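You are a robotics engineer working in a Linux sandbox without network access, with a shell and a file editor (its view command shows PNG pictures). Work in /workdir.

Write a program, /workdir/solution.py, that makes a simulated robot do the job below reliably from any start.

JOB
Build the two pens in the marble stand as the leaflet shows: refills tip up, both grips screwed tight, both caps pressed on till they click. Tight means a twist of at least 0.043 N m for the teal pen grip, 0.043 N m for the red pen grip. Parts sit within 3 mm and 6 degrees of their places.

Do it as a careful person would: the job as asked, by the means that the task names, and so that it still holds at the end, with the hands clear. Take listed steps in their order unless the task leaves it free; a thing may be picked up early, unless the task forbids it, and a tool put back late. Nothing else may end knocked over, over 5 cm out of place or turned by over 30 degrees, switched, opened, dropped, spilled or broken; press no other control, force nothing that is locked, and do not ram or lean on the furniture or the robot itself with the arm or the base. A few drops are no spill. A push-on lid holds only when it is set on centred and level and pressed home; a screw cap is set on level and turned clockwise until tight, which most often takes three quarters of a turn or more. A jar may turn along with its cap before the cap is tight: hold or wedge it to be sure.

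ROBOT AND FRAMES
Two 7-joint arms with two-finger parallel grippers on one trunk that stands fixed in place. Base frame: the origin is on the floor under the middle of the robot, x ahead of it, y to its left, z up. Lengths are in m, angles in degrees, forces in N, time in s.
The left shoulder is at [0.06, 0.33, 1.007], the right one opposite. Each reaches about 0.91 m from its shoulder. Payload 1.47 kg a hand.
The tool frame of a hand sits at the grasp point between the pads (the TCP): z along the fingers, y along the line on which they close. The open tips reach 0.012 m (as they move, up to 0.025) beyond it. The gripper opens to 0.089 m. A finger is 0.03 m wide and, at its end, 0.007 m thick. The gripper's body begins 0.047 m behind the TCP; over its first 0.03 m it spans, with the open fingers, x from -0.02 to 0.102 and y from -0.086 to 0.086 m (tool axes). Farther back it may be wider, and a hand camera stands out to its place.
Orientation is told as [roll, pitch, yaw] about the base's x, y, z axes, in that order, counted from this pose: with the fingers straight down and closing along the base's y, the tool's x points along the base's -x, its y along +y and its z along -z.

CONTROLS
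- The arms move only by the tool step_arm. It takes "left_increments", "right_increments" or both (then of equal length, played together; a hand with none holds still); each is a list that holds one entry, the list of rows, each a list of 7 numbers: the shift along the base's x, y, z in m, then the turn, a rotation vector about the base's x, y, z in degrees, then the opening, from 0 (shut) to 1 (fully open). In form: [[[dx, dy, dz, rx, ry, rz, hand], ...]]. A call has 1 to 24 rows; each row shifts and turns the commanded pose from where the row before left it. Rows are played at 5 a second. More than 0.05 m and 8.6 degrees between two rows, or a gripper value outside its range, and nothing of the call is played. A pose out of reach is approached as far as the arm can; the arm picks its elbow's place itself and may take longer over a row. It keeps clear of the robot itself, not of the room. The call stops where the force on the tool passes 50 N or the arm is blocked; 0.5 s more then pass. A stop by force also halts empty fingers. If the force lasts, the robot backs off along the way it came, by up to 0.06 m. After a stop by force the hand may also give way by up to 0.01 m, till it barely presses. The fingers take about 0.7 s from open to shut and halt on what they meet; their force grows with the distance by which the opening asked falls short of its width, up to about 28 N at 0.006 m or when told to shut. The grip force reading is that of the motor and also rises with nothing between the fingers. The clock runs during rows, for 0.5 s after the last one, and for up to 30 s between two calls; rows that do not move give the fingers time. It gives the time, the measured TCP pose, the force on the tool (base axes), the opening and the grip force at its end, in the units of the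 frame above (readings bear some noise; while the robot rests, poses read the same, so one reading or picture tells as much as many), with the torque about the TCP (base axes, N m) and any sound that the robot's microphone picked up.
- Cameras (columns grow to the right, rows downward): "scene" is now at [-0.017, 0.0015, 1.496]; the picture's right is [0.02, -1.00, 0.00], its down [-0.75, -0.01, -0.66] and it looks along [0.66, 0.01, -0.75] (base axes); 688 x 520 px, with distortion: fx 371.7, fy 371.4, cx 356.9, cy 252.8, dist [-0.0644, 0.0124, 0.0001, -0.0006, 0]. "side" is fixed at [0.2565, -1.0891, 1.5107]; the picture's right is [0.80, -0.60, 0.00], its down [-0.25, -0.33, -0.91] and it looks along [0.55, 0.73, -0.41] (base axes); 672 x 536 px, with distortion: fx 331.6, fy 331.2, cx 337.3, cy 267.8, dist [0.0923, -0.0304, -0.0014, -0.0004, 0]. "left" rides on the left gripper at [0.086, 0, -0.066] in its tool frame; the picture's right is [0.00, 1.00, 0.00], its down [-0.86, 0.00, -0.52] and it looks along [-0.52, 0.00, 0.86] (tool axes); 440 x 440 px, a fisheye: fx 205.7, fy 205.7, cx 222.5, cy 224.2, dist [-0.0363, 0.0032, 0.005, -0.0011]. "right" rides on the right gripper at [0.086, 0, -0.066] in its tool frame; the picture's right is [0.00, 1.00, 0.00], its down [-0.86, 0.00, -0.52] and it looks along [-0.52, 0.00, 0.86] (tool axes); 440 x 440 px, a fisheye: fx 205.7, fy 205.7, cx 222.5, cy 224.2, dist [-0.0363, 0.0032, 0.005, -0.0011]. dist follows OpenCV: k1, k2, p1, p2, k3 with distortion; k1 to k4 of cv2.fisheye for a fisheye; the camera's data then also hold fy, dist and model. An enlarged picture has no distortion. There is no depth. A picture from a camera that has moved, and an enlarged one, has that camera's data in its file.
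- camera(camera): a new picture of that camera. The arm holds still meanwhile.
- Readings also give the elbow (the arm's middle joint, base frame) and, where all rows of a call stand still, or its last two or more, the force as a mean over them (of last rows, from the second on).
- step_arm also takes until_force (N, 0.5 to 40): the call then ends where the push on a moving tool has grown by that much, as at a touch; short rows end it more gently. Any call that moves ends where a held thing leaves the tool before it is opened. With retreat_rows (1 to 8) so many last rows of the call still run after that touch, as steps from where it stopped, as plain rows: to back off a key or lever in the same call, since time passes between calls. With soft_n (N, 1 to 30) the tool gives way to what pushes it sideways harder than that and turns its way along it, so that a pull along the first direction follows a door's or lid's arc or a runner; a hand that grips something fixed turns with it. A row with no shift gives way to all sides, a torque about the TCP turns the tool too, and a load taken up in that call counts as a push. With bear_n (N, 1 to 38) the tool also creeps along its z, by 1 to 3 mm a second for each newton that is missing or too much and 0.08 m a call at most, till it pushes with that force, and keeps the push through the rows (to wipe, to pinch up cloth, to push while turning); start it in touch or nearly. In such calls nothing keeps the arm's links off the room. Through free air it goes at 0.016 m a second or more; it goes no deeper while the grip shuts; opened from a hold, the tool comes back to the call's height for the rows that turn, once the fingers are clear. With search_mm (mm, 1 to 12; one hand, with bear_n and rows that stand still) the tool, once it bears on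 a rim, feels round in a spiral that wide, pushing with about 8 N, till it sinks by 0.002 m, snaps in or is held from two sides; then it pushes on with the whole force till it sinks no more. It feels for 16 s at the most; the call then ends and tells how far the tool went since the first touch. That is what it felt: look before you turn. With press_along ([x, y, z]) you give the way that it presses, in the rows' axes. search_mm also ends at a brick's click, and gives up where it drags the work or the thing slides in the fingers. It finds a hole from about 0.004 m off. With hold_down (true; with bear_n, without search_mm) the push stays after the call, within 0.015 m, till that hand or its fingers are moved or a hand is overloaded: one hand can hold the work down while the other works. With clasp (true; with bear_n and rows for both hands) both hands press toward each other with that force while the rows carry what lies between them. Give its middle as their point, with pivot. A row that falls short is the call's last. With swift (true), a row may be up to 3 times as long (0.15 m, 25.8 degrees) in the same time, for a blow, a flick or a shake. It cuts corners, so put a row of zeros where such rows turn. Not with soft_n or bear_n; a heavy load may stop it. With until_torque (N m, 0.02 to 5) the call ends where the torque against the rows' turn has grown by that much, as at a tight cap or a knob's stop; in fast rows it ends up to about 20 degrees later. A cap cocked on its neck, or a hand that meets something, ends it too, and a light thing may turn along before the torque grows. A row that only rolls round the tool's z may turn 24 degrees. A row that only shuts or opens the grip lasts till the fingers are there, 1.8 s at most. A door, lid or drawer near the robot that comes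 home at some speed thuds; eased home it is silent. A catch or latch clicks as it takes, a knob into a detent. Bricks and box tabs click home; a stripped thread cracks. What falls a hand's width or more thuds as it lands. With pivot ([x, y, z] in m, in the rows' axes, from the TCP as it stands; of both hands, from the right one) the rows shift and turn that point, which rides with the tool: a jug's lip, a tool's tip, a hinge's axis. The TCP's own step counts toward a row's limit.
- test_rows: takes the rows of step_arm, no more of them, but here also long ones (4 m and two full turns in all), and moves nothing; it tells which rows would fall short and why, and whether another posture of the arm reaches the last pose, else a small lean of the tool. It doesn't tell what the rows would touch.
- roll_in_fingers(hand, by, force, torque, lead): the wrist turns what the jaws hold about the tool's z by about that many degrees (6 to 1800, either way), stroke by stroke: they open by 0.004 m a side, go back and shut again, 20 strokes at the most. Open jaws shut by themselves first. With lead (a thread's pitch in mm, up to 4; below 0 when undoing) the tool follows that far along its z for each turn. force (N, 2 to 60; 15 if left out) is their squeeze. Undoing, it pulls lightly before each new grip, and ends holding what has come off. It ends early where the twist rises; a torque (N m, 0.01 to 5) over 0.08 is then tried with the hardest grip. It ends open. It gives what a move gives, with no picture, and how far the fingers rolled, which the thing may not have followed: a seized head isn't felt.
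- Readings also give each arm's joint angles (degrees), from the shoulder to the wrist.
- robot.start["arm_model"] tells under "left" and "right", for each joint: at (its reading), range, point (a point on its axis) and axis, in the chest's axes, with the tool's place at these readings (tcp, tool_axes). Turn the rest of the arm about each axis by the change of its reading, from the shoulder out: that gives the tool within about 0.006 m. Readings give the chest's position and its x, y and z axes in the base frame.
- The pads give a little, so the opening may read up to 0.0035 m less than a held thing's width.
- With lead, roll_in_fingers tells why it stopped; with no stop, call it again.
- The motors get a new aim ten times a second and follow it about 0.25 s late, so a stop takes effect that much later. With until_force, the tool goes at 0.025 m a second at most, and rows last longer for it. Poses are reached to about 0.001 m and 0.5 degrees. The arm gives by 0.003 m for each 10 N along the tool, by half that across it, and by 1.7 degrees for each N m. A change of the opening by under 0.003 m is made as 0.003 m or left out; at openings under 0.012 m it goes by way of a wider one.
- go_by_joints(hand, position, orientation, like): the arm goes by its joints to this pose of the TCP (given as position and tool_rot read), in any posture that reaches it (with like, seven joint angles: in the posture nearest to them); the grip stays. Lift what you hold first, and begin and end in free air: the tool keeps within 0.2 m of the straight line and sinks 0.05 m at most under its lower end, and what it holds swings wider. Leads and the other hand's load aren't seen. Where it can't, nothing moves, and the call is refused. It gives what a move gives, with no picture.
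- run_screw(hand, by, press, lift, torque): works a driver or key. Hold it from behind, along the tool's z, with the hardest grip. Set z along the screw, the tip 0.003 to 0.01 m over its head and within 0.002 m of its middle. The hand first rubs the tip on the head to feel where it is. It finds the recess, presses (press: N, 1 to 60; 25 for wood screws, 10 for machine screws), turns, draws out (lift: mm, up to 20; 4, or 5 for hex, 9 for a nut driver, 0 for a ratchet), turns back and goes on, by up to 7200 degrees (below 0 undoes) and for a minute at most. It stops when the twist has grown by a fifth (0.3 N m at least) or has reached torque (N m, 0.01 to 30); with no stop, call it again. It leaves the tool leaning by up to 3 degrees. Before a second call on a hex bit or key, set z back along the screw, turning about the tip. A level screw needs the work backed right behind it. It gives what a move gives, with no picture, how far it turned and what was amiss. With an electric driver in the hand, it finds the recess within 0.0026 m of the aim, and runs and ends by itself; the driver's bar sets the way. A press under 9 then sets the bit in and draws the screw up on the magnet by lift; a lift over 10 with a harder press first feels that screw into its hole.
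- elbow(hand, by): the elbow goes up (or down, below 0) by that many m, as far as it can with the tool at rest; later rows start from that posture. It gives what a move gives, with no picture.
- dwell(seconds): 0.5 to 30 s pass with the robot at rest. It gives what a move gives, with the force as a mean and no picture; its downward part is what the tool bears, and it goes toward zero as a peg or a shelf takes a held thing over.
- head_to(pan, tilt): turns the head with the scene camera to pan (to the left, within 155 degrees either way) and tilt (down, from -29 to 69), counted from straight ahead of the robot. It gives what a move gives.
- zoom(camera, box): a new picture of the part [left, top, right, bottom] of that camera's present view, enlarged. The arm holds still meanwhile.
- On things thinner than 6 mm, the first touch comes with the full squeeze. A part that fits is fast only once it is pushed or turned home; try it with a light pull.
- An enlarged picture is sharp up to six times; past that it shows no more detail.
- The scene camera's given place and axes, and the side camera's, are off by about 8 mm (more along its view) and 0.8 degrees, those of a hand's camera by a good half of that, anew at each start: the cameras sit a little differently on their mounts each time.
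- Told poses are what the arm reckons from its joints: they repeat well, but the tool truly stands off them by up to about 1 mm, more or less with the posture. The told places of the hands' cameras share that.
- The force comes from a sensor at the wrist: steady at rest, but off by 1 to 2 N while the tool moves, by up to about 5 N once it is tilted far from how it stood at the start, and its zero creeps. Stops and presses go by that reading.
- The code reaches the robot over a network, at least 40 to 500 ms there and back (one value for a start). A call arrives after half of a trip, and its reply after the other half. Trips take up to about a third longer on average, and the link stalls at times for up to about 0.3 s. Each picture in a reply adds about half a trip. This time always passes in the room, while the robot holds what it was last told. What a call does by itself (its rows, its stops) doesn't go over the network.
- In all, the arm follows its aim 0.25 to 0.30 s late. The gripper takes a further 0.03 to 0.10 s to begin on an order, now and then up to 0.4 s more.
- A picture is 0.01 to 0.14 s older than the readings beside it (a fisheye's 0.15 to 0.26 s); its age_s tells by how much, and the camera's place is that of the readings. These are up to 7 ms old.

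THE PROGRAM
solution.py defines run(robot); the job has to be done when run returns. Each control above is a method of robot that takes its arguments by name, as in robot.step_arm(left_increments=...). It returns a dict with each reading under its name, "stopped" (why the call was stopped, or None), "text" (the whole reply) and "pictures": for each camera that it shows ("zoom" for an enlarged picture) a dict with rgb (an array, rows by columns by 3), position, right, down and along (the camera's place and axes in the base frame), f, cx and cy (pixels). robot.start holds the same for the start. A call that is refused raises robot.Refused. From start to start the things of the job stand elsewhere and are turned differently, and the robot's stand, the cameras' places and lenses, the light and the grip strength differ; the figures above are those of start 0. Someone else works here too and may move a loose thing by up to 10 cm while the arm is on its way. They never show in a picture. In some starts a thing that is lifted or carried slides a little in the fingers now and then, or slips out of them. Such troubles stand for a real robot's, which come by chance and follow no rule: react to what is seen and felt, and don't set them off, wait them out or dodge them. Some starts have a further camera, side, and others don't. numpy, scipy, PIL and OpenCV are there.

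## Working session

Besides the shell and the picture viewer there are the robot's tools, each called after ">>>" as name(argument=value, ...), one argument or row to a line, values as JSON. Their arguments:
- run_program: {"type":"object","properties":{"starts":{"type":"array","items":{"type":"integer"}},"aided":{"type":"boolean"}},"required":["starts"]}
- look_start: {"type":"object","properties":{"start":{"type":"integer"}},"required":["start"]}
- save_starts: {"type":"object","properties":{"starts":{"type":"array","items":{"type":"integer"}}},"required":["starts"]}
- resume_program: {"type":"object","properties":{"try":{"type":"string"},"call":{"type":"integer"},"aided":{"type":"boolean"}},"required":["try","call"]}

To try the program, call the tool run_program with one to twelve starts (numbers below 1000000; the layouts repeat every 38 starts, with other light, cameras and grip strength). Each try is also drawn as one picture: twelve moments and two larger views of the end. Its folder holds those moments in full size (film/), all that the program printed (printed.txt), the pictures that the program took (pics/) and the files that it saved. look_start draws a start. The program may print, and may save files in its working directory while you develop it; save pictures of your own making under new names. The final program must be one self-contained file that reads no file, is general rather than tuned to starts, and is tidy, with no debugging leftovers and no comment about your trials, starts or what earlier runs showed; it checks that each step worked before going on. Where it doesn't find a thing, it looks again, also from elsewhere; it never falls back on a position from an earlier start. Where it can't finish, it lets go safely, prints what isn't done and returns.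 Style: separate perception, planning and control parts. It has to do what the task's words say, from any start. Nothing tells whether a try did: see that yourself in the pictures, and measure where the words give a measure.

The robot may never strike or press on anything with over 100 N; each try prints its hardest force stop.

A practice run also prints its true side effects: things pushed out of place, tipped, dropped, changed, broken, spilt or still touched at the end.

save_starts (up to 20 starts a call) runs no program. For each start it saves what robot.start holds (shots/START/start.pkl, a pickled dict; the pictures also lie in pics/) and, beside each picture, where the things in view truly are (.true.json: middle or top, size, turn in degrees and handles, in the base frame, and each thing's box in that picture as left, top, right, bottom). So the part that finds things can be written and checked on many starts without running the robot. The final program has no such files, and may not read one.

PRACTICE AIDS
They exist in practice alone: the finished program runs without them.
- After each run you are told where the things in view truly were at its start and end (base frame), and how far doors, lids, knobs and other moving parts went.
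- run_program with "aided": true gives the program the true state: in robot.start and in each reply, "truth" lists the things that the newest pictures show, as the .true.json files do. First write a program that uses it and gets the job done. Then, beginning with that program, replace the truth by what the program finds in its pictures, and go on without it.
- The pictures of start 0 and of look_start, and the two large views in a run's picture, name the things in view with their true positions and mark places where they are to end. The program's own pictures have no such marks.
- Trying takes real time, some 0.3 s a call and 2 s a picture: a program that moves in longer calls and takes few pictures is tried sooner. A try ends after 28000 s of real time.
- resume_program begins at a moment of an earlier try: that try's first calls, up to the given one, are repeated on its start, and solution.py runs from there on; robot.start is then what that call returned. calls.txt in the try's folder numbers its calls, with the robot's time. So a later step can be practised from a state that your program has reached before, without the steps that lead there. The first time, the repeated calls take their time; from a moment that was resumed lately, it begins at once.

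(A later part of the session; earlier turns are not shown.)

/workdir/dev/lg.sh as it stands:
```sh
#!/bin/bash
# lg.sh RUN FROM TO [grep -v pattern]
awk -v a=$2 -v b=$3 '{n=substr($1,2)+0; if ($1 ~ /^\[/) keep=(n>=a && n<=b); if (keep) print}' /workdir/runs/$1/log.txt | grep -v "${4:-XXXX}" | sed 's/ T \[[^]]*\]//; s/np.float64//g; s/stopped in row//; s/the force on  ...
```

>>> run_program(
  starts=[219,223,224,226,229,238,259,225,227,234,244,260],
  aided=true,
)

```text
start 219: the program ran to its end; ended at 1238 s after 655 calls; force stops 0; side effects: none; picture: runs/033_start219/film.png
truly, at the start (base frame, m): teal pen barrel middle [0.733, 0.144, 0.794], turned -69.0 degrees; brass ring middle [0.783, -0.181, 0.744], turned 178.0 degrees; pen refill middle [0.663, 0.173, 0.809], turned -69.0 degrees; red pen barrel middle [0.715, 0.192, 0.794], turned -69.0 degrees; brass ring middle [0.699, -0.189, 0.744], turned -83.0 degrees; pen refill middle [0.682, 0.124, 0.809], turned -69.0 degrees; teal pen grip middle [0.612, 0.154, 0.78], turned -69.0 degrees; teal pen cap middle [0.657, -0.192, 0.748], turned 9.0 degrees; red pen grip middle [0.63, 0.105, 0.78], turned -69.0 degrees; red pen cap middle [0.635, 0.016, 0.748], turned -2.0 degrees; peg board middle [0.595, -0.245, 0.752], turned -82.0 degrees; marble pen stand middle [0.72, -0.065, 0.76], turned -90.0 degrees; barrel rack middle [0.672, 0.149, 0.754], turned -69.0 degrees; diamond border block middle [0.76, 0.36, 0.752], turned 89.0 degrees; leaflet middle [0.596, 0.63, 0.873], turned 90.0 degrees
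truly, at the end (base frame, m): teal pen barrel middle [0.72, -0.02, 0.796], turned -90.0 degrees; brass ring middle [0.719, -0.11, 0.84], turned 147.0 degrees; pen refill middle [0.72, -0.11, 0.816], turned -76.0 degrees; red pen barrel middle [0.72, -0.11, 0.796], turned -150.0 degrees; brass ring middle [0.72, -0.021, 0.84], turned -73.0 degrees; pen refill middle [0.72, -0.02, 0.816], turned -73.0 degrees; teal pen grip middle [0.72, -0.02, 0.856], turned -89.0 degrees; teal pen cap middle [0.719, -0.02, 0.87], turned -89.0 degrees; red pen grip middle [0.72, -0.11, 0.856], turned -81.0 degrees; red pen cap middle [0.719, -0.11, 0.87], turned -90.0 degrees; leaflet middle [0.596, 0.63, 0.873], turned 90.0 degrees
[148] Trouble with getting the red pen's ring put in place: no hand can get at the part.
[172] Trouble with getting the red pen's ring put in place: no hand can get at the part.
[195] Trouble with getting the red pen's ring put in place: no hand can get at the part.
[559] Trouble with getting the red pen's cap put in place: injected drop.
clock 1237.5 calls 655

start 223: the program ran to its end; ended at 1077 s after 567 calls; force stops 0; side effects: none; picture: runs/033_start223/film.png
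truly, at the start (base frame, m): teal pen barrel middle [0.721, 0.188, 0.794], turned -87.0 degrees; brass ring middle [0.606, 0.054, 0.744], turned -1.0 degrees; pen refill middle [0.664, 0.238, 0.809], turned -87.0 degrees; red pen barrel middle [0.719, 0.24, 0.794], turned -87.0 degrees; brass ring middle [0.577, -0.144, 0.744], turned -150.0 degrees; pen refill middle [0.667, 0.186, 0.809], turned -87.0 degrees; teal pen grip middle [0.609, 0.235, 0.78], turned -87.0 degrees; teal pen cap middle [0.63, -0.032, 0.748], turned -134.0 degrees; red pen grip middle [0.612, 0.183, 0.78], turned -87.0 degrees; red pen cap middle [0.581, -0.104, 0.748], turned 3.0 degrees; barrel rack middle [0.665, 0.212, 0.754], turned -87.0 degrees; marble pen stand middle [0.72, 0.035, 0.76], turned -90.0 degrees; diamond border block middle [0.76, 0.46, 0.752], turned 89.0 degrees
truly, at the end (base frame, m): teal pen barrel middle [0.72, 0.08, 0.796], turned -91.0 degrees; brass ring middle [0.72, 0.08, 0.84], turned -2.0 degrees; pen refill middle [0.72, -0.01, 0.816], turned -107.0 degrees; red pen barrel middle [0.72, -0.01, 0.796], turned -90.0 degrees; brass ring middle [0.72, -0.01, 0.84], turned -82.0 degrees; pen refill middle [0.72, 0.08, 0.816], turned -97.0 degrees; teal pen grip middle [0.72, 0.08, 0.856], turned -112.0 degrees; teal pen cap middle [0.719, 0.08, 0.87], turned -92.0 degrees; red pen grip middle [0.72, -0.01, 0.856], turned -116.0 degrees; red pen cap middle [0.719, -0.01, 0.87], turned -88.0 degrees
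[468] Trouble with getting the red pen's cap put in place: injected drop.
clock 1076.5 calls 567

start 224: the program ran to its end; ended at 1231 s after 757 calls; force stops 0; side effects: none; picture: runs/033_start224/film.png
truly, at the start (base frame, m): teal pen barrel middle [0.751, 0.272, 0.794], turned -90.0 degrees; brass ring middle [0.523, -0.112, 0.744], turned -27.0 degrees; pen refill middle [0.697, 0.324, 0.809], turned -90.0 degrees; red pen barrel middle [0.752, 0.324, 0.794], turned -90.0 degrees; brass ring middle [0.626, -0.183, 0.744], turned 68.0 degrees; pen refill middle [0.696, 0.272, 0.809], turned -90.0 degrees; teal pen grip middle [0.642, 0.325, 0.78], turned -90.0 degrees; teal pen cap middle [0.537, 0.04, 0.748], turned 90.0 degrees; red pen grip middle [0.641, 0.273, 0.78], turned -90.0 degrees; red pen cap middle [0.52, 0.186, 0.748], turned -9.0 degrees; peg board middle [0.67, -0.1, 0.752], turned -90.0 degrees; marble pen stand middle [0.72, 0.085, 0.76], turned -90.0 degrees
truly, at the end (base frame, m): teal pen barrel middle [0.72, 0.13, 0.796], turned -90.0 degrees; brass ring middle [0.72, 0.04, 0.84], turned -15.0 degrees; pen refill middle [0.72, 0.13, 0.816], turned -107.0 degrees; red pen barrel middle [0.72, 0.04, 0.796], turned -90.0 degrees; brass ring middle [0.719, 0.13, 0.84], turned 89.0 degrees; pen refill middle [0.721, 0.04, 0.816], turned -111.0 degrees; teal pen grip middle [0.72, 0.13, 0.856], turned -117.0 degrees; teal pen cap middle [0.719, 0.13, 0.87], turned -90.0 degrees; red pen grip middle [0.72, 0.04, 0.856], turned -110.0 degrees; red pen cap middle [0.923, -0.145, 0.748], turned 74.0 degrees
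[298] Trouble with getting the red pen's grip screwed tight: the grip is not seen on the pen.
[493] Trouble with getting the red pen's cap put in place: injected drop.
[531] Trouble with getting the red pen's cap put in place: the part was not found.
[568] Trouble with getting the red pen's cap put in place: the part was not found.
[606] Trouble with getting the red pen's cap put in place: the part was not found.
[644] Trouble with getting the red pen's cap put in place: the part was not found.
[682] Trouble with getting the red pen's cap put in place: the part was not found.
[720] Trouble with getting the red pen's cap put in place: the part was not found.
[756] Trouble with getting the red pen's cap put in place: the part was not found.
[757] Not done: the red pen's cap put in place.
[757] Not done: the red pen's cap turned to the front.
[757] Not done: the red pen's cap pressed on.
clock 1231.1 calls 757

start 226: the program ran to its end; ended at 1212 s after 720 calls; force stops 0; side effects: none; picture: runs/033_start226/film.png
truly, at the start (base frame, m): teal pen barrel middle [0.619, 0.241, 0.794], turned -71.0 degrees; brass ring middle [0.472, 0.032, 0.744], turned 93.0 degrees; pen refill middle [0.55, 0.272, 0.809], turned -71.0 degrees; red pen barrel middle [0.602, 0.29, 0.794], turned -71.0 degrees; brass ring middle [0.732, -0.213, 0.744], turned -167.0 degrees; pen refill middle [0.567, 0.223, 0.809], turned -71.0 degrees; teal pen grip middle [0.498, 0.254, 0.78], turned -71.0 degrees; teal pen cap middle [0.642, -0.178, 0.749], turned 19.0 degrees; red pen grip middle [0.515, 0.205, 0.78], turned -71.0 degrees; red pen cap middle [0.468, -0.044, 0.748], turned -85.0 degrees; peg board middle [0.556, -0.139, 0.752], turned -94.0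 degrees; marble pen stand middle [0.62, 0.035, 0.76], turned -90.0 degrees; barrel rack middle [0.559, 0.248, 0.754], turned -71.0 degrees; leaflet middle [0.789, 0.045, 0.873], turned -88.0 degrees
truly, at the end (base frame, m): teal pen barrel middle [0.621, 0.08, 0.796], turned -90.0 degrees; brass ring middle [0.62, -0.01, 0.84], turned 54.0 degrees; pen refill middle [0.621, -0.01, 0.816], turned -108.0 degrees; red pen barrel middle [0.62, -0.01, 0.796], turned -151.0 degrees; brass ring middle [0.621, 0.08, 0.84], turned -128.0 degrees; pen refill middle [0.62, 0.079, 0.816], turned -74.0 degrees; teal pen grip middle [0.621, 0.08, 0.856], turned -90.0 degrees; teal pen cap middle [0.62, 0.08, 0.87], turned -90.0 degrees; red pen grip middle [0.62, -0.01, 0.856], turned -101.0 degrees; red pen cap middle [0.468, -0.044, 0.748], turned -85.0 degrees; leaflet middle [0.496, 0.73, 0.873], turned 90.0 degrees
[429] Trouble with getting the teal pen's cap pressed on: it did not click home.
[468] Trouble with getting the teal pen's cap pressed on: it did not click home.
[510] Trouble with getting the teal pen's cap pressed on: it did not click home.
[554] Trouble with getting the teal pen's cap pressed on: it did not click home.
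[595] Trouble with getting the teal pen's cap pressed on: it did not click home.
[634] Trouble with getting the teal pen's cap pressed on: it did not click home.
[677] Trouble with getting the teal pen's cap pressed on: it did not click home.
[717] Trouble with getting the teal pen's cap pressed on: it did not click home.
[720] Not done: the teal pen's cap pressed on.
[720] Not done: the red pen's cap put in place.
[720] Not done: the red pen's cap turned to the front.
[720] Not done: the red pen's cap pressed on.
clock 1211.8 calls 720

start 229: the program ran to its end; ended at 1339 s after 670 calls; force stops 0; side effects: none; picture: runs/033_start229/film.png
truly, at the start (base frame, m): teal pen barrel middle [0.661, 0.224, 0.794], turned -79.0 degrees; pen refill middle [0.597, 0.264, 0.809], turned -79.0 degrees; red pen barrel middle [0.65, 0.275, 0.794], turned -79.0 degrees; pen refill middle [0.607, 0.213, 0.809], turned -79.0 degrees; teal pen grip middle [0.543, 0.253, 0.78], turned -79.0 degrees; teal pen cap middle [0.555, -0.043, 0.748], turned -65.0 degrees; red pen grip middle [0.553, 0.202, 0.78], turned -79.0 degrees; red pen cap middle [0.699, -0.096, 0.756], turned 19.0 degrees; marble pen stand middle [0.72, 0.035, 0.76], turned -90.0 degrees; barrel rack middle [0.602, 0.239, 0.754], turned -79.0 degrees; peg board middle [0.687, -0.156, 0.752], turned -90.0 degrees
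truly, at the end (base frame, m): teal pen barrel middle [0.72, 0.08, 0.796], turned -90.0 degrees; brass ring middle [0.72, -0.01, 0.84], turned -179.0 degrees; pen refill middle [0.721, -0.01, 0.816], turned -106.0 degrees; red pen barrel middle [0.72, -0.01, 0.796], turned -90.0 degrees; brass ring middle [0.72, 0.08, 0.84], turned 71.0 degrees; pen refill middle [0.72, 0.08, 0.816], turned -96.0 degrees; teal pen grip middle [0.72, 0.08, 0.856], turned -90.0 degrees; teal pen cap middle [0.719, 0.08, 0.87], turned -90.0 degrees; red pen grip middle [0.72, -0.01, 0.856], turned -100.0 degrees; red pen cap middle [0.791, -0.003, 0.748], turned -178.0 degrees
[123] Trouble with getting the teal pen's ring put in place: the ring is not where it was.
[172] Trouble with getting the red pen's ring put in place: no hand can get at the part.
[521] Trouble with getting the red pen's cap put in place: injected drop.
[544] Trouble with getting the red pen's cap put in place: no hand can get at the part.
[565] Trouble with getting the red pen's cap put in place: no hand can get at the part.
[585] Trouble with getting the red pen's cap put in place: no hand can get at the part.
[607] Trouble with getting the red pen's cap put in place: no hand can get at the part.
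[629] Trouble with getting the red pen's cap put in place: no hand can get at the part.
[649] Trouble with getting the red pen's cap put in place: no hand can get at the part.
[669] Trouble with getting the red pen's cap put in place: no hand can get at the part.
[670] Not done: the red pen's cap put in place.
[670] Not done: the red pen's cap turned to the front.
[670] Not done: the red pen's cap pressed on.
clock 1338.8 calls 670

start 238: the program ran to its end; ended at 1002 s after 610 calls; force stops 0; side effects: none; picture: runs/033_start238/film.png
truly, at the start (base frame, m): teal pen barrel middle [0.632, 0.073, 0.794], turned -122.0 degrees; brass ring middle [0.501, -0.086, 0.744], turned 30.0 degrees; pen refill middle [0.613, 0.146, 0.809], turned -122.0 degrees; red pen barrel middle [0.659, 0.117, 0.794], turned -122.0 degrees; brass ring middle [0.483, -0.241, 0.744], turned 42.0 degrees; pen refill middle [0.585, 0.102, 0.809], turned -122.0 degrees; teal pen grip middle [0.566, 0.175, 0.78], turned -122.0 degrees; teal pen cap middle [0.556, -0.159, 0.748], turned 70.0 degrees; red pen grip middle [0.538, 0.131, 0.78], turned -122.0 degrees; red pen cap middle [0.569, -0.205, 0.754], turned 108.0 degrees; peg board middle [0.636, -0.254, 0.752], turned -98.0 degrees; marble pen stand middle [0.67, -0.065, 0.76], turned -90.0 degrees; barrel rack middle [0.599, 0.124, 0.754], turned -122.0 degrees; leaflet middle [0.832, -0.109, 0.873], turned -89.0 degrees
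truly, at the end (base frame, m): teal pen barrel middle [0.67, -0.02, 0.796], turned -90.0 degrees; brass ring middle [0.67, -0.11, 0.84], turned 35.0 degrees; pen refill middle [0.669, -0.02, 0.816], turned -141.0 degrees; red pen barrel middle [0.67, -0.11, 0.796], turned -150.0 degrees; brass ring middle [0.67, -0.02, 0.84], turned 62.0 degrees; pen refill middle [0.669, -0.11, 0.816], turned -138.0 degrees; teal pen grip middle [0.67, -0.02, 0.856], turned -130.0 degrees; teal pen cap middle [0.669, -0.02, 0.87], turned -89.0 degrees; red pen grip middle [0.67, -0.11, 0.856], turned -130.0 degrees; red pen cap middle [0.723, -0.001, 0.748], turned 0.0 degrees; leaflet middle [0.546, 0.63, 0.873], turned 90.0 degrees
[434] Trouble with getting the red pen's cap put in place: injected drop.
[456] Trouble with getting the red pen's cap put in place: no hand can get at the part.
[485] Trouble with getting the red pen's cap put in place: no hand can get at the part.
[506] Trouble with getting the red pen's cap put in place: no hand can get at the part.
[537] Trouble with getting the red pen's cap put in place: no hand can get at the part.
[558] Trouble with getting the red pen's cap put in place: no hand can get at the part.
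[586] Trouble with getting the red pen's cap put in place: no hand can get at the part.
[609] Trouble with getting the red pen's cap put in place: no hand can get at the part.
[610] Not done: the red pen's cap put in place.
[610] Not done: the red pen's cap turned to the front.
[610] Not done: the red pen's cap pressed on.
clock 1002.0 calls 610

start 259: the program ran to its end; ended at 1317 s after 639 calls; force stops 0; side effects: none; picture: runs/033_start259/film.png
truly, at the start (base frame, m): teal pen barrel middle [0.669, 0.115, 0.794], turned -78.0 degrees; brass ring middle [0.551, -0.158, 0.744], turned 175.0 degrees; pen refill middle [0.604, 0.154, 0.809], turned -78.0 degrees; red pen barrel middle [0.658, 0.166, 0.794], turned -78.0 degrees; brass ring middle [0.768, -0.232, 0.744], turned 161.0 degrees; pen refill middle [0.615, 0.103, 0.809], turned -78.0 degrees; teal pen grip middle [0.55, 0.142, 0.78], turned -78.0 degrees; teal pen cap middle [0.717, -0.178, 0.748], turned 67.0 degrees; red pen grip middle [0.561, 0.091, 0.78], turned -78.0 degrees; red pen cap middle [0.597, -0.23, 0.754], turned 128.0 degrees; barrel rack middle [0.61, 0.129, 0.754], turned -78.0 degrees; peg board middle [0.67, -0.25, 0.752], turned -90.0 degrees; marble pen stand middle [0.72, -0.065, 0.76], turned -90.0 degrees
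truly, at the end (base frame, m): teal pen barrel middle [0.72, -0.02, 0.796], turned -90.0 degrees; brass ring middle [0.72, -0.11, 0.84], turned 137.0 degrees; pen refill middle [0.72, -0.11, 0.816], turned -96.0 degrees; red pen barrel middle [0.72, -0.11, 0.796], turned -90.0 degrees; brass ring middle [0.72, -0.02, 0.84], turned 170.0 degrees; pen refill middle [0.72, -0.019, 0.816], turned -84.0 degrees; teal pen grip middle [0.72, -0.02, 0.856], turned -90.0 degrees; teal pen cap middle [0.719, -0.02, 0.87], turned -89.0 degrees; red pen grip middle [0.72, -0.11, 0.856], turned -99.0 degrees; red pen cap middle [0.77, -0.034, 0.748], turned 1.0 degrees; leaflet middle [0.596, 0.63, 0.873], turned 90.0 degrees
[466] Trouble with getting the red pen's cap put in place: injected drop.
[489] Trouble with getting the red pen's cap put in place: no hand can get at the part.
[518] Trouble with getting the red pen's cap put in place: no hand can get at the part.
[540] Trouble with getting the red pen's cap put in place: no hand can get at the part.
[569] Trouble with getting the red pen's cap put in place: no hand can get at the part.
[590] Trouble with getting the red pen's cap put in place: no hand can get at the part.
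[618] Trouble with getting the red pen's cap put in place: no hand can get at the part.
[638] Trouble with getting the red pen's cap put in place: no hand can get at the part.
[639] Not done: the red pen's cap put in place.
[639] Not done: the red pen's cap turned to the front.
[639] Not done: the red pen's cap pressed on.
clock 1316.7 calls 639

start 225: the program ran to its end; ended at 1755 s after 806 calls; force stops 0; side effects: none; picture: runs/033_start225/film.png
truly, at the start (base frame, m): teal pen barrel middle [0.726, 0.177, 0.794], turned -97.0 degrees; brass ring middle [0.595, 0.123, 0.744], turned 139.0 degrees; pen refill middle [0.677, 0.235, 0.809], turned -97.0 degrees; red pen barrel middle [0.732, 0.229, 0.794], turned -97.0 degrees; brass ring middle [0.532, -0.149, 0.744], turned -72.0 degrees; pen refill middle [0.671, 0.184, 0.809], turned -97.0 degrees; teal pen grip middle [0.622, 0.242, 0.78], turned -97.0 degrees; teal pen cap middle [0.744, -0.183, 0.748], turned -176.0 degrees; red pen grip middle [0.616, 0.19, 0.78], turned -97.0 degrees; red pen cap middle [0.551, 0.011, 0.748], turned -72.0 degrees
truly, at the end (base frame, m): teal pen barrel middle [0.72, 0.03, 0.796], turned -90.0 degrees; brass ring middle [0.72, 0.03, 0.84], turned 120.0 degrees; pen refill middle [0.72, -0.06, 0.816], turned -123.0 degrees; red pen barrel middle [0.72, -0.06, 0.796], turned -152.0 degrees; brass ring middle [0.72, -0.06, 0.84], turned -85.0 degrees; pen refill middle [0.719, 0.03, 0.816], turned -109.0 degrees; teal pen grip middle [0.72, 0.03, 0.856], turned -111.0 degrees; teal pen cap middle [0.719, 0.03, 0.87], turned -91.0 degrees; red pen grip middle [0.72, -0.06, 0.856], turned -124.0 degrees; red pen cap middle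 [0.551, 0.011, 0.748], turned -72.0 degrees; leaflet middle [0.596, 0.68, 0.873], turned 90.0 degrees
[509] Trouble with getting the teal pen's cap pressed on: it did not click home.
[552] Trouble with getting the teal pen's cap pressed on: it did not click home.
[593] Trouble with getting the teal pen's cap pressed on: it did not click home.
[634] Trouble with getting the teal pen's cap pressed on: it did not click home.
[677] Trouble with getting the teal pen's cap pressed on: it did not click home.
[719] Trouble with getting the teal pen's cap pressed on: it did not click home.
[761] Trouble with getting the teal pen's cap pressed on: it did not click home.
[802] Trouble with getting the teal pen's cap pressed on: it did not click home.
[806] Not done: the teal pen's cap pressed on.
[806] Not done: the red pen's cap put in place.
[806] Not done: the red pen's cap turned to the front.
[806] Not done: the red pen's cap pressed on.
clock 1754.4 calls 806

start 227: the program ran to its end; ended at 1141 s after 719 calls; force stops 0; side effects: none; picture: runs/033_start227/film.png
truly, at the start (base frame, m): teal pen barrel middle [0.669, 0.094, 0.794], turned -109.0 degrees; brass ring middle [0.565, -0.295, 0.744], turned 46.0 degrees; pen refill middle [0.634, 0.161, 0.809], turned -109.0 degrees; red pen barrel middle [0.686, 0.143, 0.794], turned -109.0 degrees; brass ring middle [0.517, -0.142, 0.744], turned 165.0 degrees; pen refill middle [0.617, 0.112, 0.809], turned -109.0 degrees; teal pen grip middle [0.582, 0.179, 0.78], turned -109.0 degrees; teal pen cap middle [0.748, -0.297, 0.748], turned 99.0 degrees; red pen grip middle [0.565, 0.13, 0.78], turned -109.0 degrees; red pen cap middle [0.518, -0.047, 0.748], turned 64.0 degrees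; barrel rack middle [0.625, 0.136, 0.754], turned -109.0 degrees; diamond border block middle [0.76, 0.36, 0.752], turned 89.0 degrees
truly, at the end (base frame, m): teal pen barrel middle [0.72, -0.02, 0.796], turned -90.0 degrees; brass ring middle [0.72, -0.019, 0.84], turned 58.0 degrees; pen refill middle [0.72, -0.02, 0.816], turned -121.0 degrees; red pen barrel middle [0.72, -0.11, 0.796], turned -151.0 degrees; brass ring middle [0.72, -0.11, 0.84], turned -138.0 degrees; pen refill middle [0.72, -0.109, 0.816], turned -130.0 degrees; teal pen grip middle [0.72, -0.02, 0.856], turned -120.0 degrees; teal pen cap middle [0.719, -0.02, 0.87], turned -90.0 degrees; red pen grip middle [0.72, -0.11, 0.856], turned -131.0 degrees; red pen cap middle [0.788, -0.076, 0.748], turned 75.0 degrees; leaflet middle [0.596, 0.63, 0.873], turned 90.0 degrees
[147] Trouble with getting the red pen's ring put in place: the ring is not where it was.
[571] Trouble with getting the red pen's cap put in place: injected drop.
[592] Trouble with getting the red pen's cap put in place: no hand can get at the part.
[613] Trouble with getting the red pen's cap put in place: no hand can get at the part.
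[633] Trouble with getting the red pen's cap put in place: no hand can get at the part.
[653] Trouble with getting the red pen's cap put in place: no hand can get at the part.
[675] Trouble with getting the red pen's cap put in place: no hand can get at the part.
[697] Trouble with getting the red pen's cap put in place: no hand can get at the part.
[718] Trouble with getting the red pen's cap put in place: no hand can get at the part.
[719] Not done: the red pen's cap put in place.
[719] Not done: the red pen's cap turned to the front.
[719] Not done: the red pen's cap pressed on.
clock 1140.9 calls 719

start 234: the program ran to its end; ended at 1756 s after 808 calls; force stops 3, the hardest at 50 N; side effects: none; picture: runs/033_start234/film.png
truly, at the start (base frame, m): teal pen barrel middle [0.738, 0.169, 0.794], turned -89.0 degrees; pen refill middle [0.683, 0.221, 0.809], turned -89.0 degrees; red pen barrel middle [0.738, 0.221, 0.794], turned -89.0 degrees; brass ring middle [0.747, -0.144, 0.744], turned 62.0 degrees; pen refill middle [0.683, 0.169, 0.809], turned -89.0 degrees; teal pen grip middle [0.628, 0.22, 0.78], turned -89.0 degrees; teal pen cap middle [0.61, -0.216, 0.748], turned 144.0 degrees; red pen grip middle [0.628, 0.168, 0.78], turned -89.0 degrees; red pen cap middle [0.634, -0.108, 0.761], turned 71.0 degrees; barrel rack middle [0.683, 0.195, 0.754], turned -89.0 degrees; peg board middle [0.635, -0.081, 0.752], turned -88.0 degrees
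truly, at the end (base frame, m): teal pen barrel middle [0.769, 0.029, 0.796], turned -91.0 degrees; brass ring middle [0.768, -0.061, 0.84], turned -180.0 degrees; pen refill middle [0.768, -0.062, 0.816], turned -80.0 degrees; red pen barrel middle [0.767, -0.061, 0.796], turned -91.0 degrees; brass ring middle [0.769, 0.03, 0.84], turned 40.0 degrees; pen refill middle [0.769, 0.029, 0.816], turned -105.0 degrees; teal pen grip middle [0.769, 0.029, 0.856], turned -111.0 degrees; teal pen cap middle [0.768, 0.029, 0.87], turned -91.0 degrees; red pen grip middle [0.767, -0.061, 0.856], turned -110.0 degrees; red pen cap middle [0.63, 0.044, 0.748], turned 90.0 degrees
[519] Trouble with getting the red pen's cap put in place: injected drop.
[576] Trouble with getting the red pen's cap put in place: the pen is not where it was.
[614] Trouble with getting the red pen's cap put in place: the pen is not where it was.
[652] Trouble with getting the red pen's cap put in place: the pen is not where it was.
[688] Trouble with getting the red pen's cap put in place: the pen is not where it was.
[726] Trouble with getting the red pen's cap put in place: the pen is not where it was.
[762] Trouble with getting the red pen's cap put in place: the pen is not where it was.
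[802] Trouble with getting the red pen's cap put in place: the pen is not where it was.
[808] Not done: the red pen's cap put in place.
[808] Not done: the red pen's cap turned to the front.
[808] Not done: the red pen's cap pressed on.
clock 1755.5 calls 808

start 244: the program ran to its end; ended at 986 s after 571 calls; force stops 0; side effects: none; picture: runs/033_start244/film.png
truly, at the start (base frame, m): teal pen barrel middle [0.655, 0.2, 0.794], turned -120.0 degrees; brass ring middle [0.66, -0.144, 0.756], turned -117.0 degrees; pen refill middle [0.634, 0.272, 0.809], turned -120.0 degrees; red pen barrel middle [0.681, 0.245, 0.794], turned -120.0 degrees; brass ring middle [0.516, -0.088, 0.744], turned -68.0 degrees; pen refill middle [0.607, 0.228, 0.809], turned -120.0 degrees; teal pen grip middle [0.586, 0.3, 0.78], turned -120.0 degrees; teal pen cap middle [0.533, 0.143, 0.748], turned 86.0 degrees; red pen grip middle [0.56, 0.255, 0.78], turned -120.0 degrees; red pen cap middle [0.528, 0.07, 0.748], turned -54.0 degrees; peg board middle [0.65, -0.132, 0.752], turned -104.0 degrees; barrel rack middle [0.62, 0.25, 0.754], turned -120.0 degrees; marble pen stand middle [0.67, 0.035, 0.76], turned -90.0 degrees; diamond border block middle [0.71, 0.46, 0.752], turned 89.0 degrees; leaflet middle [0.546, 0.73, 0.873], turned 90.0 degrees; letter w block middle [0.779, 0.384, 0.752], turned 86.0 degrees
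truly, at the end (base frame, m): teal pen barrel middle [0.67, 0.08, 0.796], turned -90.0 degrees; brass ring middle [0.669, -0.01, 0.84], turned 149.0 degrees; pen refill middle [0.669, -0.01, 0.816], turned -136.0 degrees; red pen barrel middle [0.67, -0.01, 0.796], turned -90.0 degrees; brass ring middle [0.67, 0.08, 0.84], turned -38.0 degrees; pen refill middle [0.67, 0.08, 0.816], turned -133.0 degrees; teal pen grip middle [0.67, 0.08, 0.856], turned -160.0 degrees; teal pen cap middle [0.669, 0.08, 0.87], turned -91.0 degrees; red pen grip middle [0.67, -0.01, 0.856], turned -151.0 degrees; red pen cap middle [0.669, -0.01, 0.87], turned -88.0 degrees; leaflet middle [0.546, 0.73, 0.873], turned 90.0 degrees
[463] Trouble with getting the red pen's cap put in place: injected drop.
clock 985.6 calls 571

start 260: the program ran to its end; ended at 1240 s after 674 calls; force stops 0; side effects: none; picture: runs/033_start260/film.png
truly, at the start (base frame, m): teal pen barrel middle [0.544, 0.129, 0.794], turned -120.0 degrees; brass ring middle [0.494, -0.053, 0.744], turned -85.0 degrees; pen refill middle [0.523, 0.201, 0.809], turned -120.0 degrees; red pen barrel middle [0.57, 0.173, 0.794], turned -120.0 degrees; brass ring middle [0.493, -0.101, 0.744], turned -29.0 degrees; pen refill middle [0.496, 0.156, 0.809], turned -120.0 degrees; teal pen grip middle [0.475, 0.229, 0.78], turned -120.0 degrees; teal pen cap middle [0.538, -0.263, 0.76], turned 138.0 degrees; red pen grip middle [0.449, 0.184, 0.78], turned -120.0 degrees; red pen cap middle [0.427, 0.035, 0.748], turned -129.0 degrees; marble pen stand middle [0.62, -0.015, 0.76], turned -90.0 degrees; peg board middle [0.587, -0.214, 0.752], turned -86.0 degrees; barrel rack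 middle [0.509, 0.179, 0.754], turned -120.0 degrees; leaflet middle [0.809, 0.037, 0.873], turned -83.0 degrees
truly, at the end (base frame, m): teal pen barrel middle [0.62, 0.03, 0.796], turned -90.0 degrees; brass ring middle [0.62, -0.06, 0.84], turned -55.0 degrees; pen refill middle [0.62, 0.029, 0.816], turned -134.0 degrees; red pen barrel middle [0.62, -0.06, 0.796], turned -150.0 degrees; brass ring middle [0.62, 0.029, 0.84], turned -9.0 degrees; pen refill middle [0.62, -0.06, 0.816], turned -143.0 degrees; teal pen grip middle [0.62, 0.03, 0.856], turned -142.0 degrees; teal pen cap middle [0.619, 0.03, 0.87], turned -91.0 degrees; red pen grip middle [0.62, -0.06, 0.856], turned -152.0 degrees; red pen cap middle [0.619, -0.06, 0.87], turned -91.0 degrees; leaflet middle [0.496, 0.68, 0.873], turned 90.0 degrees
[361] Trouble with getting the teal pen's cap put in place: the cap is not where it was.
[477] Trouble with getting the red pen's cap put in place: injected drop.
[502] Trouble with getting the red pen's cap put in place: the cap is not where it was.
[526] Trouble with getting the red pen's cap put in place: the cap is not where it was.
[548] Trouble with getting the red pen's cap put in place: the cap is not where it was.
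[572] Trouble with getting the red pen's cap put in place: the cap is not where it was.
clock 1240.0 calls 674
```

```bash
cd /workdir; W=190 dev/lg.sh 033_start226 408 430 "fit[0-9]"; echo; W=190 dev/lg.sh 033_start225 490 509 "fit[0-9]" | grep "<<\|heard"; for r in runs/033_* runs/027_*; do echo $r $(grep -A0 "feel_height" $r/log.txt | sed 's/.*feel_height (//; s/np.float64(//; s/), \[.*, /\//; s/\])//' | tr '\n' ' '| cut -c1-150); done
```

```text
[408 716]    . l 2  [620.0,78.5,889.4] F [-0.1,0.3,0.1] op 0.0308 q [-132,-36,149,85,20,65,-8] 
[409 719]    . l 11  [429.6,109.8,946.3] F [-0.7,0.5,0.1] op 0.0308 q [-121,21,152,146,-17,34,12] 
[410 719] << find_clip (-179.2,[('teal pen cap',[619.0,79.0,872.0],-90.0,0)])
[410 719] >> press cap teal
[410 719] << plan_touch ('left',0)
[411 722]    . l 7  [620.3,78.8,946.2] F [-0.1,-0.2,-0.2] op 0.0348 q [-132,-34,146,79,19,73,-12] 
[412 723]    . l 3  [620.3,79.0,945.6] F [-0.1,-0.1,0.2] op 0.0348 q [-132,-34,146,80,19,73,-12] 
[414 724]    . l 2  [620.4,79.0,945.7] F [0.0,-0.1,0.4] op 0.0 q [-132,-34,146,80,19,73,-12] 
[414 724] >> feel_height left 
[414 724] << plan_touch ('left',0)
[415 726]    . l 2  [619.6,78.7,926.7] F [-0.3,0.0,0.3] op 0.0 q [-131,-35,146,82,20,70,-12] 
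[416 728]    . l 13 {'until_force': 2} [620.0,78.7,921.5] F [-0.2,0.2,1.0] op 0.0 q [-131,-35,145,82,21,70,-12] {'stopped': ' 10 (left hand): FORCE
[416 728] << feel_height ((897.8),[619.9,79.4,896.7])
[417 729]    . l 4  [620.5,78.5,921.4] F [-0.4,0.2,3.6] op 0.0 q [-131,-35,145,82,21,69,-12] 
[418 731]    . l 4  [620.2,79.2,921.3] F [-0.3,0.1,7.0] op 0.0 q [-130,-35,145,83,21,69,-12] 
[419 732]    . l 4  [620.4,78.6,921.2] F [-0.4,0.3,9.4] op 0.0 q [-130,-35,145,83,21,69,-12] 
[420 734]    . l 4  [620.9,78.6,921.2] F [-0.7,0.4,11.8] op 0.0 q [-130,-35,145,83,21,69,-12] 
[421 735]    . l 4  [620.9,78.3,921.2] F [-0.8,0.3,14.3] op 0.0 q [-130,-35,145,83,21,68,-12] 
[422 736]    . l 4  [620.6,78.6,921.0] F [-0.4,0.2,17.8] op 0.0 q [-130,-34,145,84,21,68,-13] 
[423 738]    . l 4  [620.1,78.4,920.9] F [-0.2,0.3,20.1] op 0.0 q [-130,-34,145,84,21,68,-13] 
[424 739]    . l 4  [620.4,78.3,920.7] F [-0.8,0.7,22.8] op 0.0 q [-130,-34,145,84,21,68,-13] 
[425 741]    . l 4  [620.7,78.7,920.0] F [-0.9,0.6,25.8] op 0.0 q [-130,-34,145,84,21,68,-13] {'heard': 'snap'}
[426 742]    . l 5  [620.2,78.5,922.1] F [-0.2,0.1,0.2] op 0.0 q [-130,-35,144,82,22,70,-13] 
[426 742] >> feel_height left 
[426 742] << plan_touch ('left',0)
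[427 744]    . l 2  [620.1,78.3,927.5] F [-0.1,0.1,0.0] op 0.0 q [-130,-35,144,81,22,71,-13] 
[428 744]    . l 2  [619.8,79.6,926.1] F [-0.3,0.1,0.2] op 0.0 q [-129,-35,144,82,21,70,-12] 
[429 747]    . l 13 {'until_force': 2} [619.7,79.4,920.6] F [-0.1,0.2,0.7] op 0.0 q [-129,-35,143,83,21,69,-12] {'stopped': ' 9 (left hand): FORCE
[429 747] << feel_height ((896.9),[619.9,79.4,896.7])
[429 747] !!! Trouble with getting the teal pen's cap pressed on: it did not click home.
[429 747] >> recover  
[430 748]    . l 2  [619.6,79.3,921.0] F [0.0,0.1,2.0] op 0.012 q [-129,-35,143,82,21,69,-12] 

[494 1132] << plan_touch ('left',15)
[496 1136] << feel_height ((896.69),[720.2,30.8,896.2])
[504 1151]    . l 4  [727.2,26.7,921.5] F [-0.1,-0.3,18.2] op 0.0 q [-136,-49,146,64,30,58,-13] {'heard': 'snap'}
[505 1153] << plan_touch ('left',15)
[509 1161] << feel_height ((895.69),[720.2,30.8,896.2])
runs/033_start219 [24 49] >> feel_height left -- 781.99/782.4 -- [47 99] >> feel_height right -- 780.44/780.7 -- [521 981] >> feel_height right -- 896.76/896.8 -- [5
runs/033_start223 [24 46] >> feel_height left -- 779.84/780.0 -- [45 90] >> feel_height right -- 779.69/779.9 -- [437 846] >> feel_height left -- 895.91/896.0 -- [44
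runs/033_start224 [24 42] >> feel_height left -- 779.24/776.5 -- [47 88] >> feel_height right -- 779.79/779.3 -- [462 808] >> feel_height left -- 895.37/896.0 -- [47
runs/033_start225 [24 53] >> feel_height left -- 779.39/779.1 -- [48 109] >> feel_height right -- 780.79/781.0 -- [494 1132] >> feel_height left -- 896.69/896.2 -- [
runs/033_start226 [24 42] >> feel_height left -- 779.54/779.1 -- [46 86] >> feel_height right -- 780.64/780.9 -- [414 724] >> feel_height left -- 897.8/896.7 -- [426
runs/033_start227 [25 43] >> feel_height left -- 780.09/778.6 -- [47 87] >> feel_height right -- 780.14/779.3 -- [537 863] >> feel_height right -- 895.85/896.4 -- [5
runs/033_start229 [24 49] >> feel_height left -- 781.04/779.5 -- [46 99] >> feel_height right -- 780.09/779.9 -- [492 1008] >> feel_height left -- 896.32/896.9 -- [5
runs/033_start234 [25 52] >> feel_height left -- 779.49/779.1 -- [48 104] >> feel_height right -- 780.09/779.1 -- [480 1037] >> feel_height left -- 895.48/895.6 -- [
runs/033_start238 [24 43] >> feel_height left -- 780.19/780.7 -- [46 87] >> feel_height right -- 780.34/779.7 -- [405 678] >> feel_height right -- 896.27/896.6 -- [4
runs/033_start244 [24 43] >> feel_height left -- 780.64/779.9 -- [46 86] >> feel_height right -- 780.44/780.1 -- [431 751] >> feel_height left -- 896.34/896.7 -- [44
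runs/033_start259 [24 52] >> feel_height left -- 780.29/780.5 -- [46 105] >> feel_height right -- 779.44/779.7 -- [431 908] >> feel_height right -- 895.51/895.7 -- [
runs/033_start260 [24 44] >> feel_height left -- 780.44/779.7 -- [45 88] >> feel_height right -- 779.84/778.8 -- [444 811] >> feel_height left -- 895.94/896.4 -- [45
runs/027_start153 [24 46] >> feel_height left -- 781.24/781.3 -- [47 93] >> feel_height right -- 779.79/779.6 -- [495 969] >> feel_height left -- 896.46/896.6 -- [50
runs/027_start158 [24 54] >> feel_height left -- 780.39/780.0 -- [47 110] >> feel_height right -- 779.49/779.0 -- [497 1120] >> feel_height left -- 895.84/895.8 -- [
runs/027_start161 [25 45] >> feel_height left -- 780.29/780.4 -- [48 91] >> feel_height right -- 780.24/781.1 -- [444 796] >> feel_height right -- 896.11/896.4 -- [4
runs/027_start164 [26 55] >> feel_height left -- 780.44/779.9 -- [49 109] >> feel_height right -- 779.94/780.1 -- [506 1087] >> feel_height left -- 896.0/896.2 -- [5
runs/027_start165 [24 48] >> feel_height left -- 779.84/779.3 -- [49 100] >> feel_height right -- 780.04/778.9 -- [436 872] >> feel_height left -- 896.04/896.1 -- [4
runs/027_start166 [24 43] >> feel_height left -- 781.44/780.3 -- [47 87] >> feel_height right -- 780.14/780.2 -- [500 813] >> feel_height left -- 896.6/897.4 -- [510
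runs/027_start168 [24 45] >> feel_height left -- 780.04/778.9 -- [48 93] >> feel_height right -- 779.74/779.5 -- [433 825] >> feel_height left -- 895.8/896.2 -- [444
runs/027_start169 [24 45] >> feel_height left -- 779.69/779.6 -- [46 91] >> feel_height right -- 780.04/780.0 -- [429 786] >> feel_height right -- 895.56/895.8 -- [4
runs/027_start172 [26 46] >> feel_height left -- 779.99/779.5 -- [50 92] >> feel_height right -- 781.19/779.8 -- [476 860] >> feel_height left -- 896.59/896.7 -- [48
runs/027_start173 [24 48] >> feel_height left -- 779.99/779.1 -- [45 97] >> feel_height right -- 779.99/779.5 -- [442 917] >> feel_height left -- 895.69/896.2 -- [45
runs/027_start179 [24 43] >> feel_height left -- 780.24/779.2 -- [47 88] >> feel_height right -- 778.94/777.4 -- [401 733] >> feel_height left -- 895.19/895.7 -- [41
runs/027_start184 [24 44] >> feel_height left -- 780.54/778.9 -- [48 91] >> feel_height right -- 780.64/780.1 -- [439 808] >> feel_height left -- 896.1/897.0 -- [452
```

```bash
cd /workdir; wc -l src/*; cat dev/build.sh; ls runs 2>/dev/null | tail -5; ls
```

```text
    18 src/00_head.py
   140 src/10_geometry.py
   207 src/20_shapes.py
   126 src/25_world.py
   263 src/30_vision.py
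   312 src/40_survey.py
   101 src/45_closeup.py
    72 src/50_kinematics.py
   352 src/60_planning.py
   160 src/70_control.py
   240 src/75_workshop.py
   325 src/80_job.py
  2316 total
#!/bin/bash
# build.sh final | build.sh dev [extra files]
cd /workdir
if [ "$1" = final ]; then cat src/*.py > solution.py; else shift; cat src/*.py dev/hooks.py "$@" > solution.py; fi
python3 -m py_compile solution.py
033_start234
033_start238
033_start244
033_start259
033_start260
__pycache__
dev
pics
runs
shots
solution.py
src
start0
truthlib.py
```

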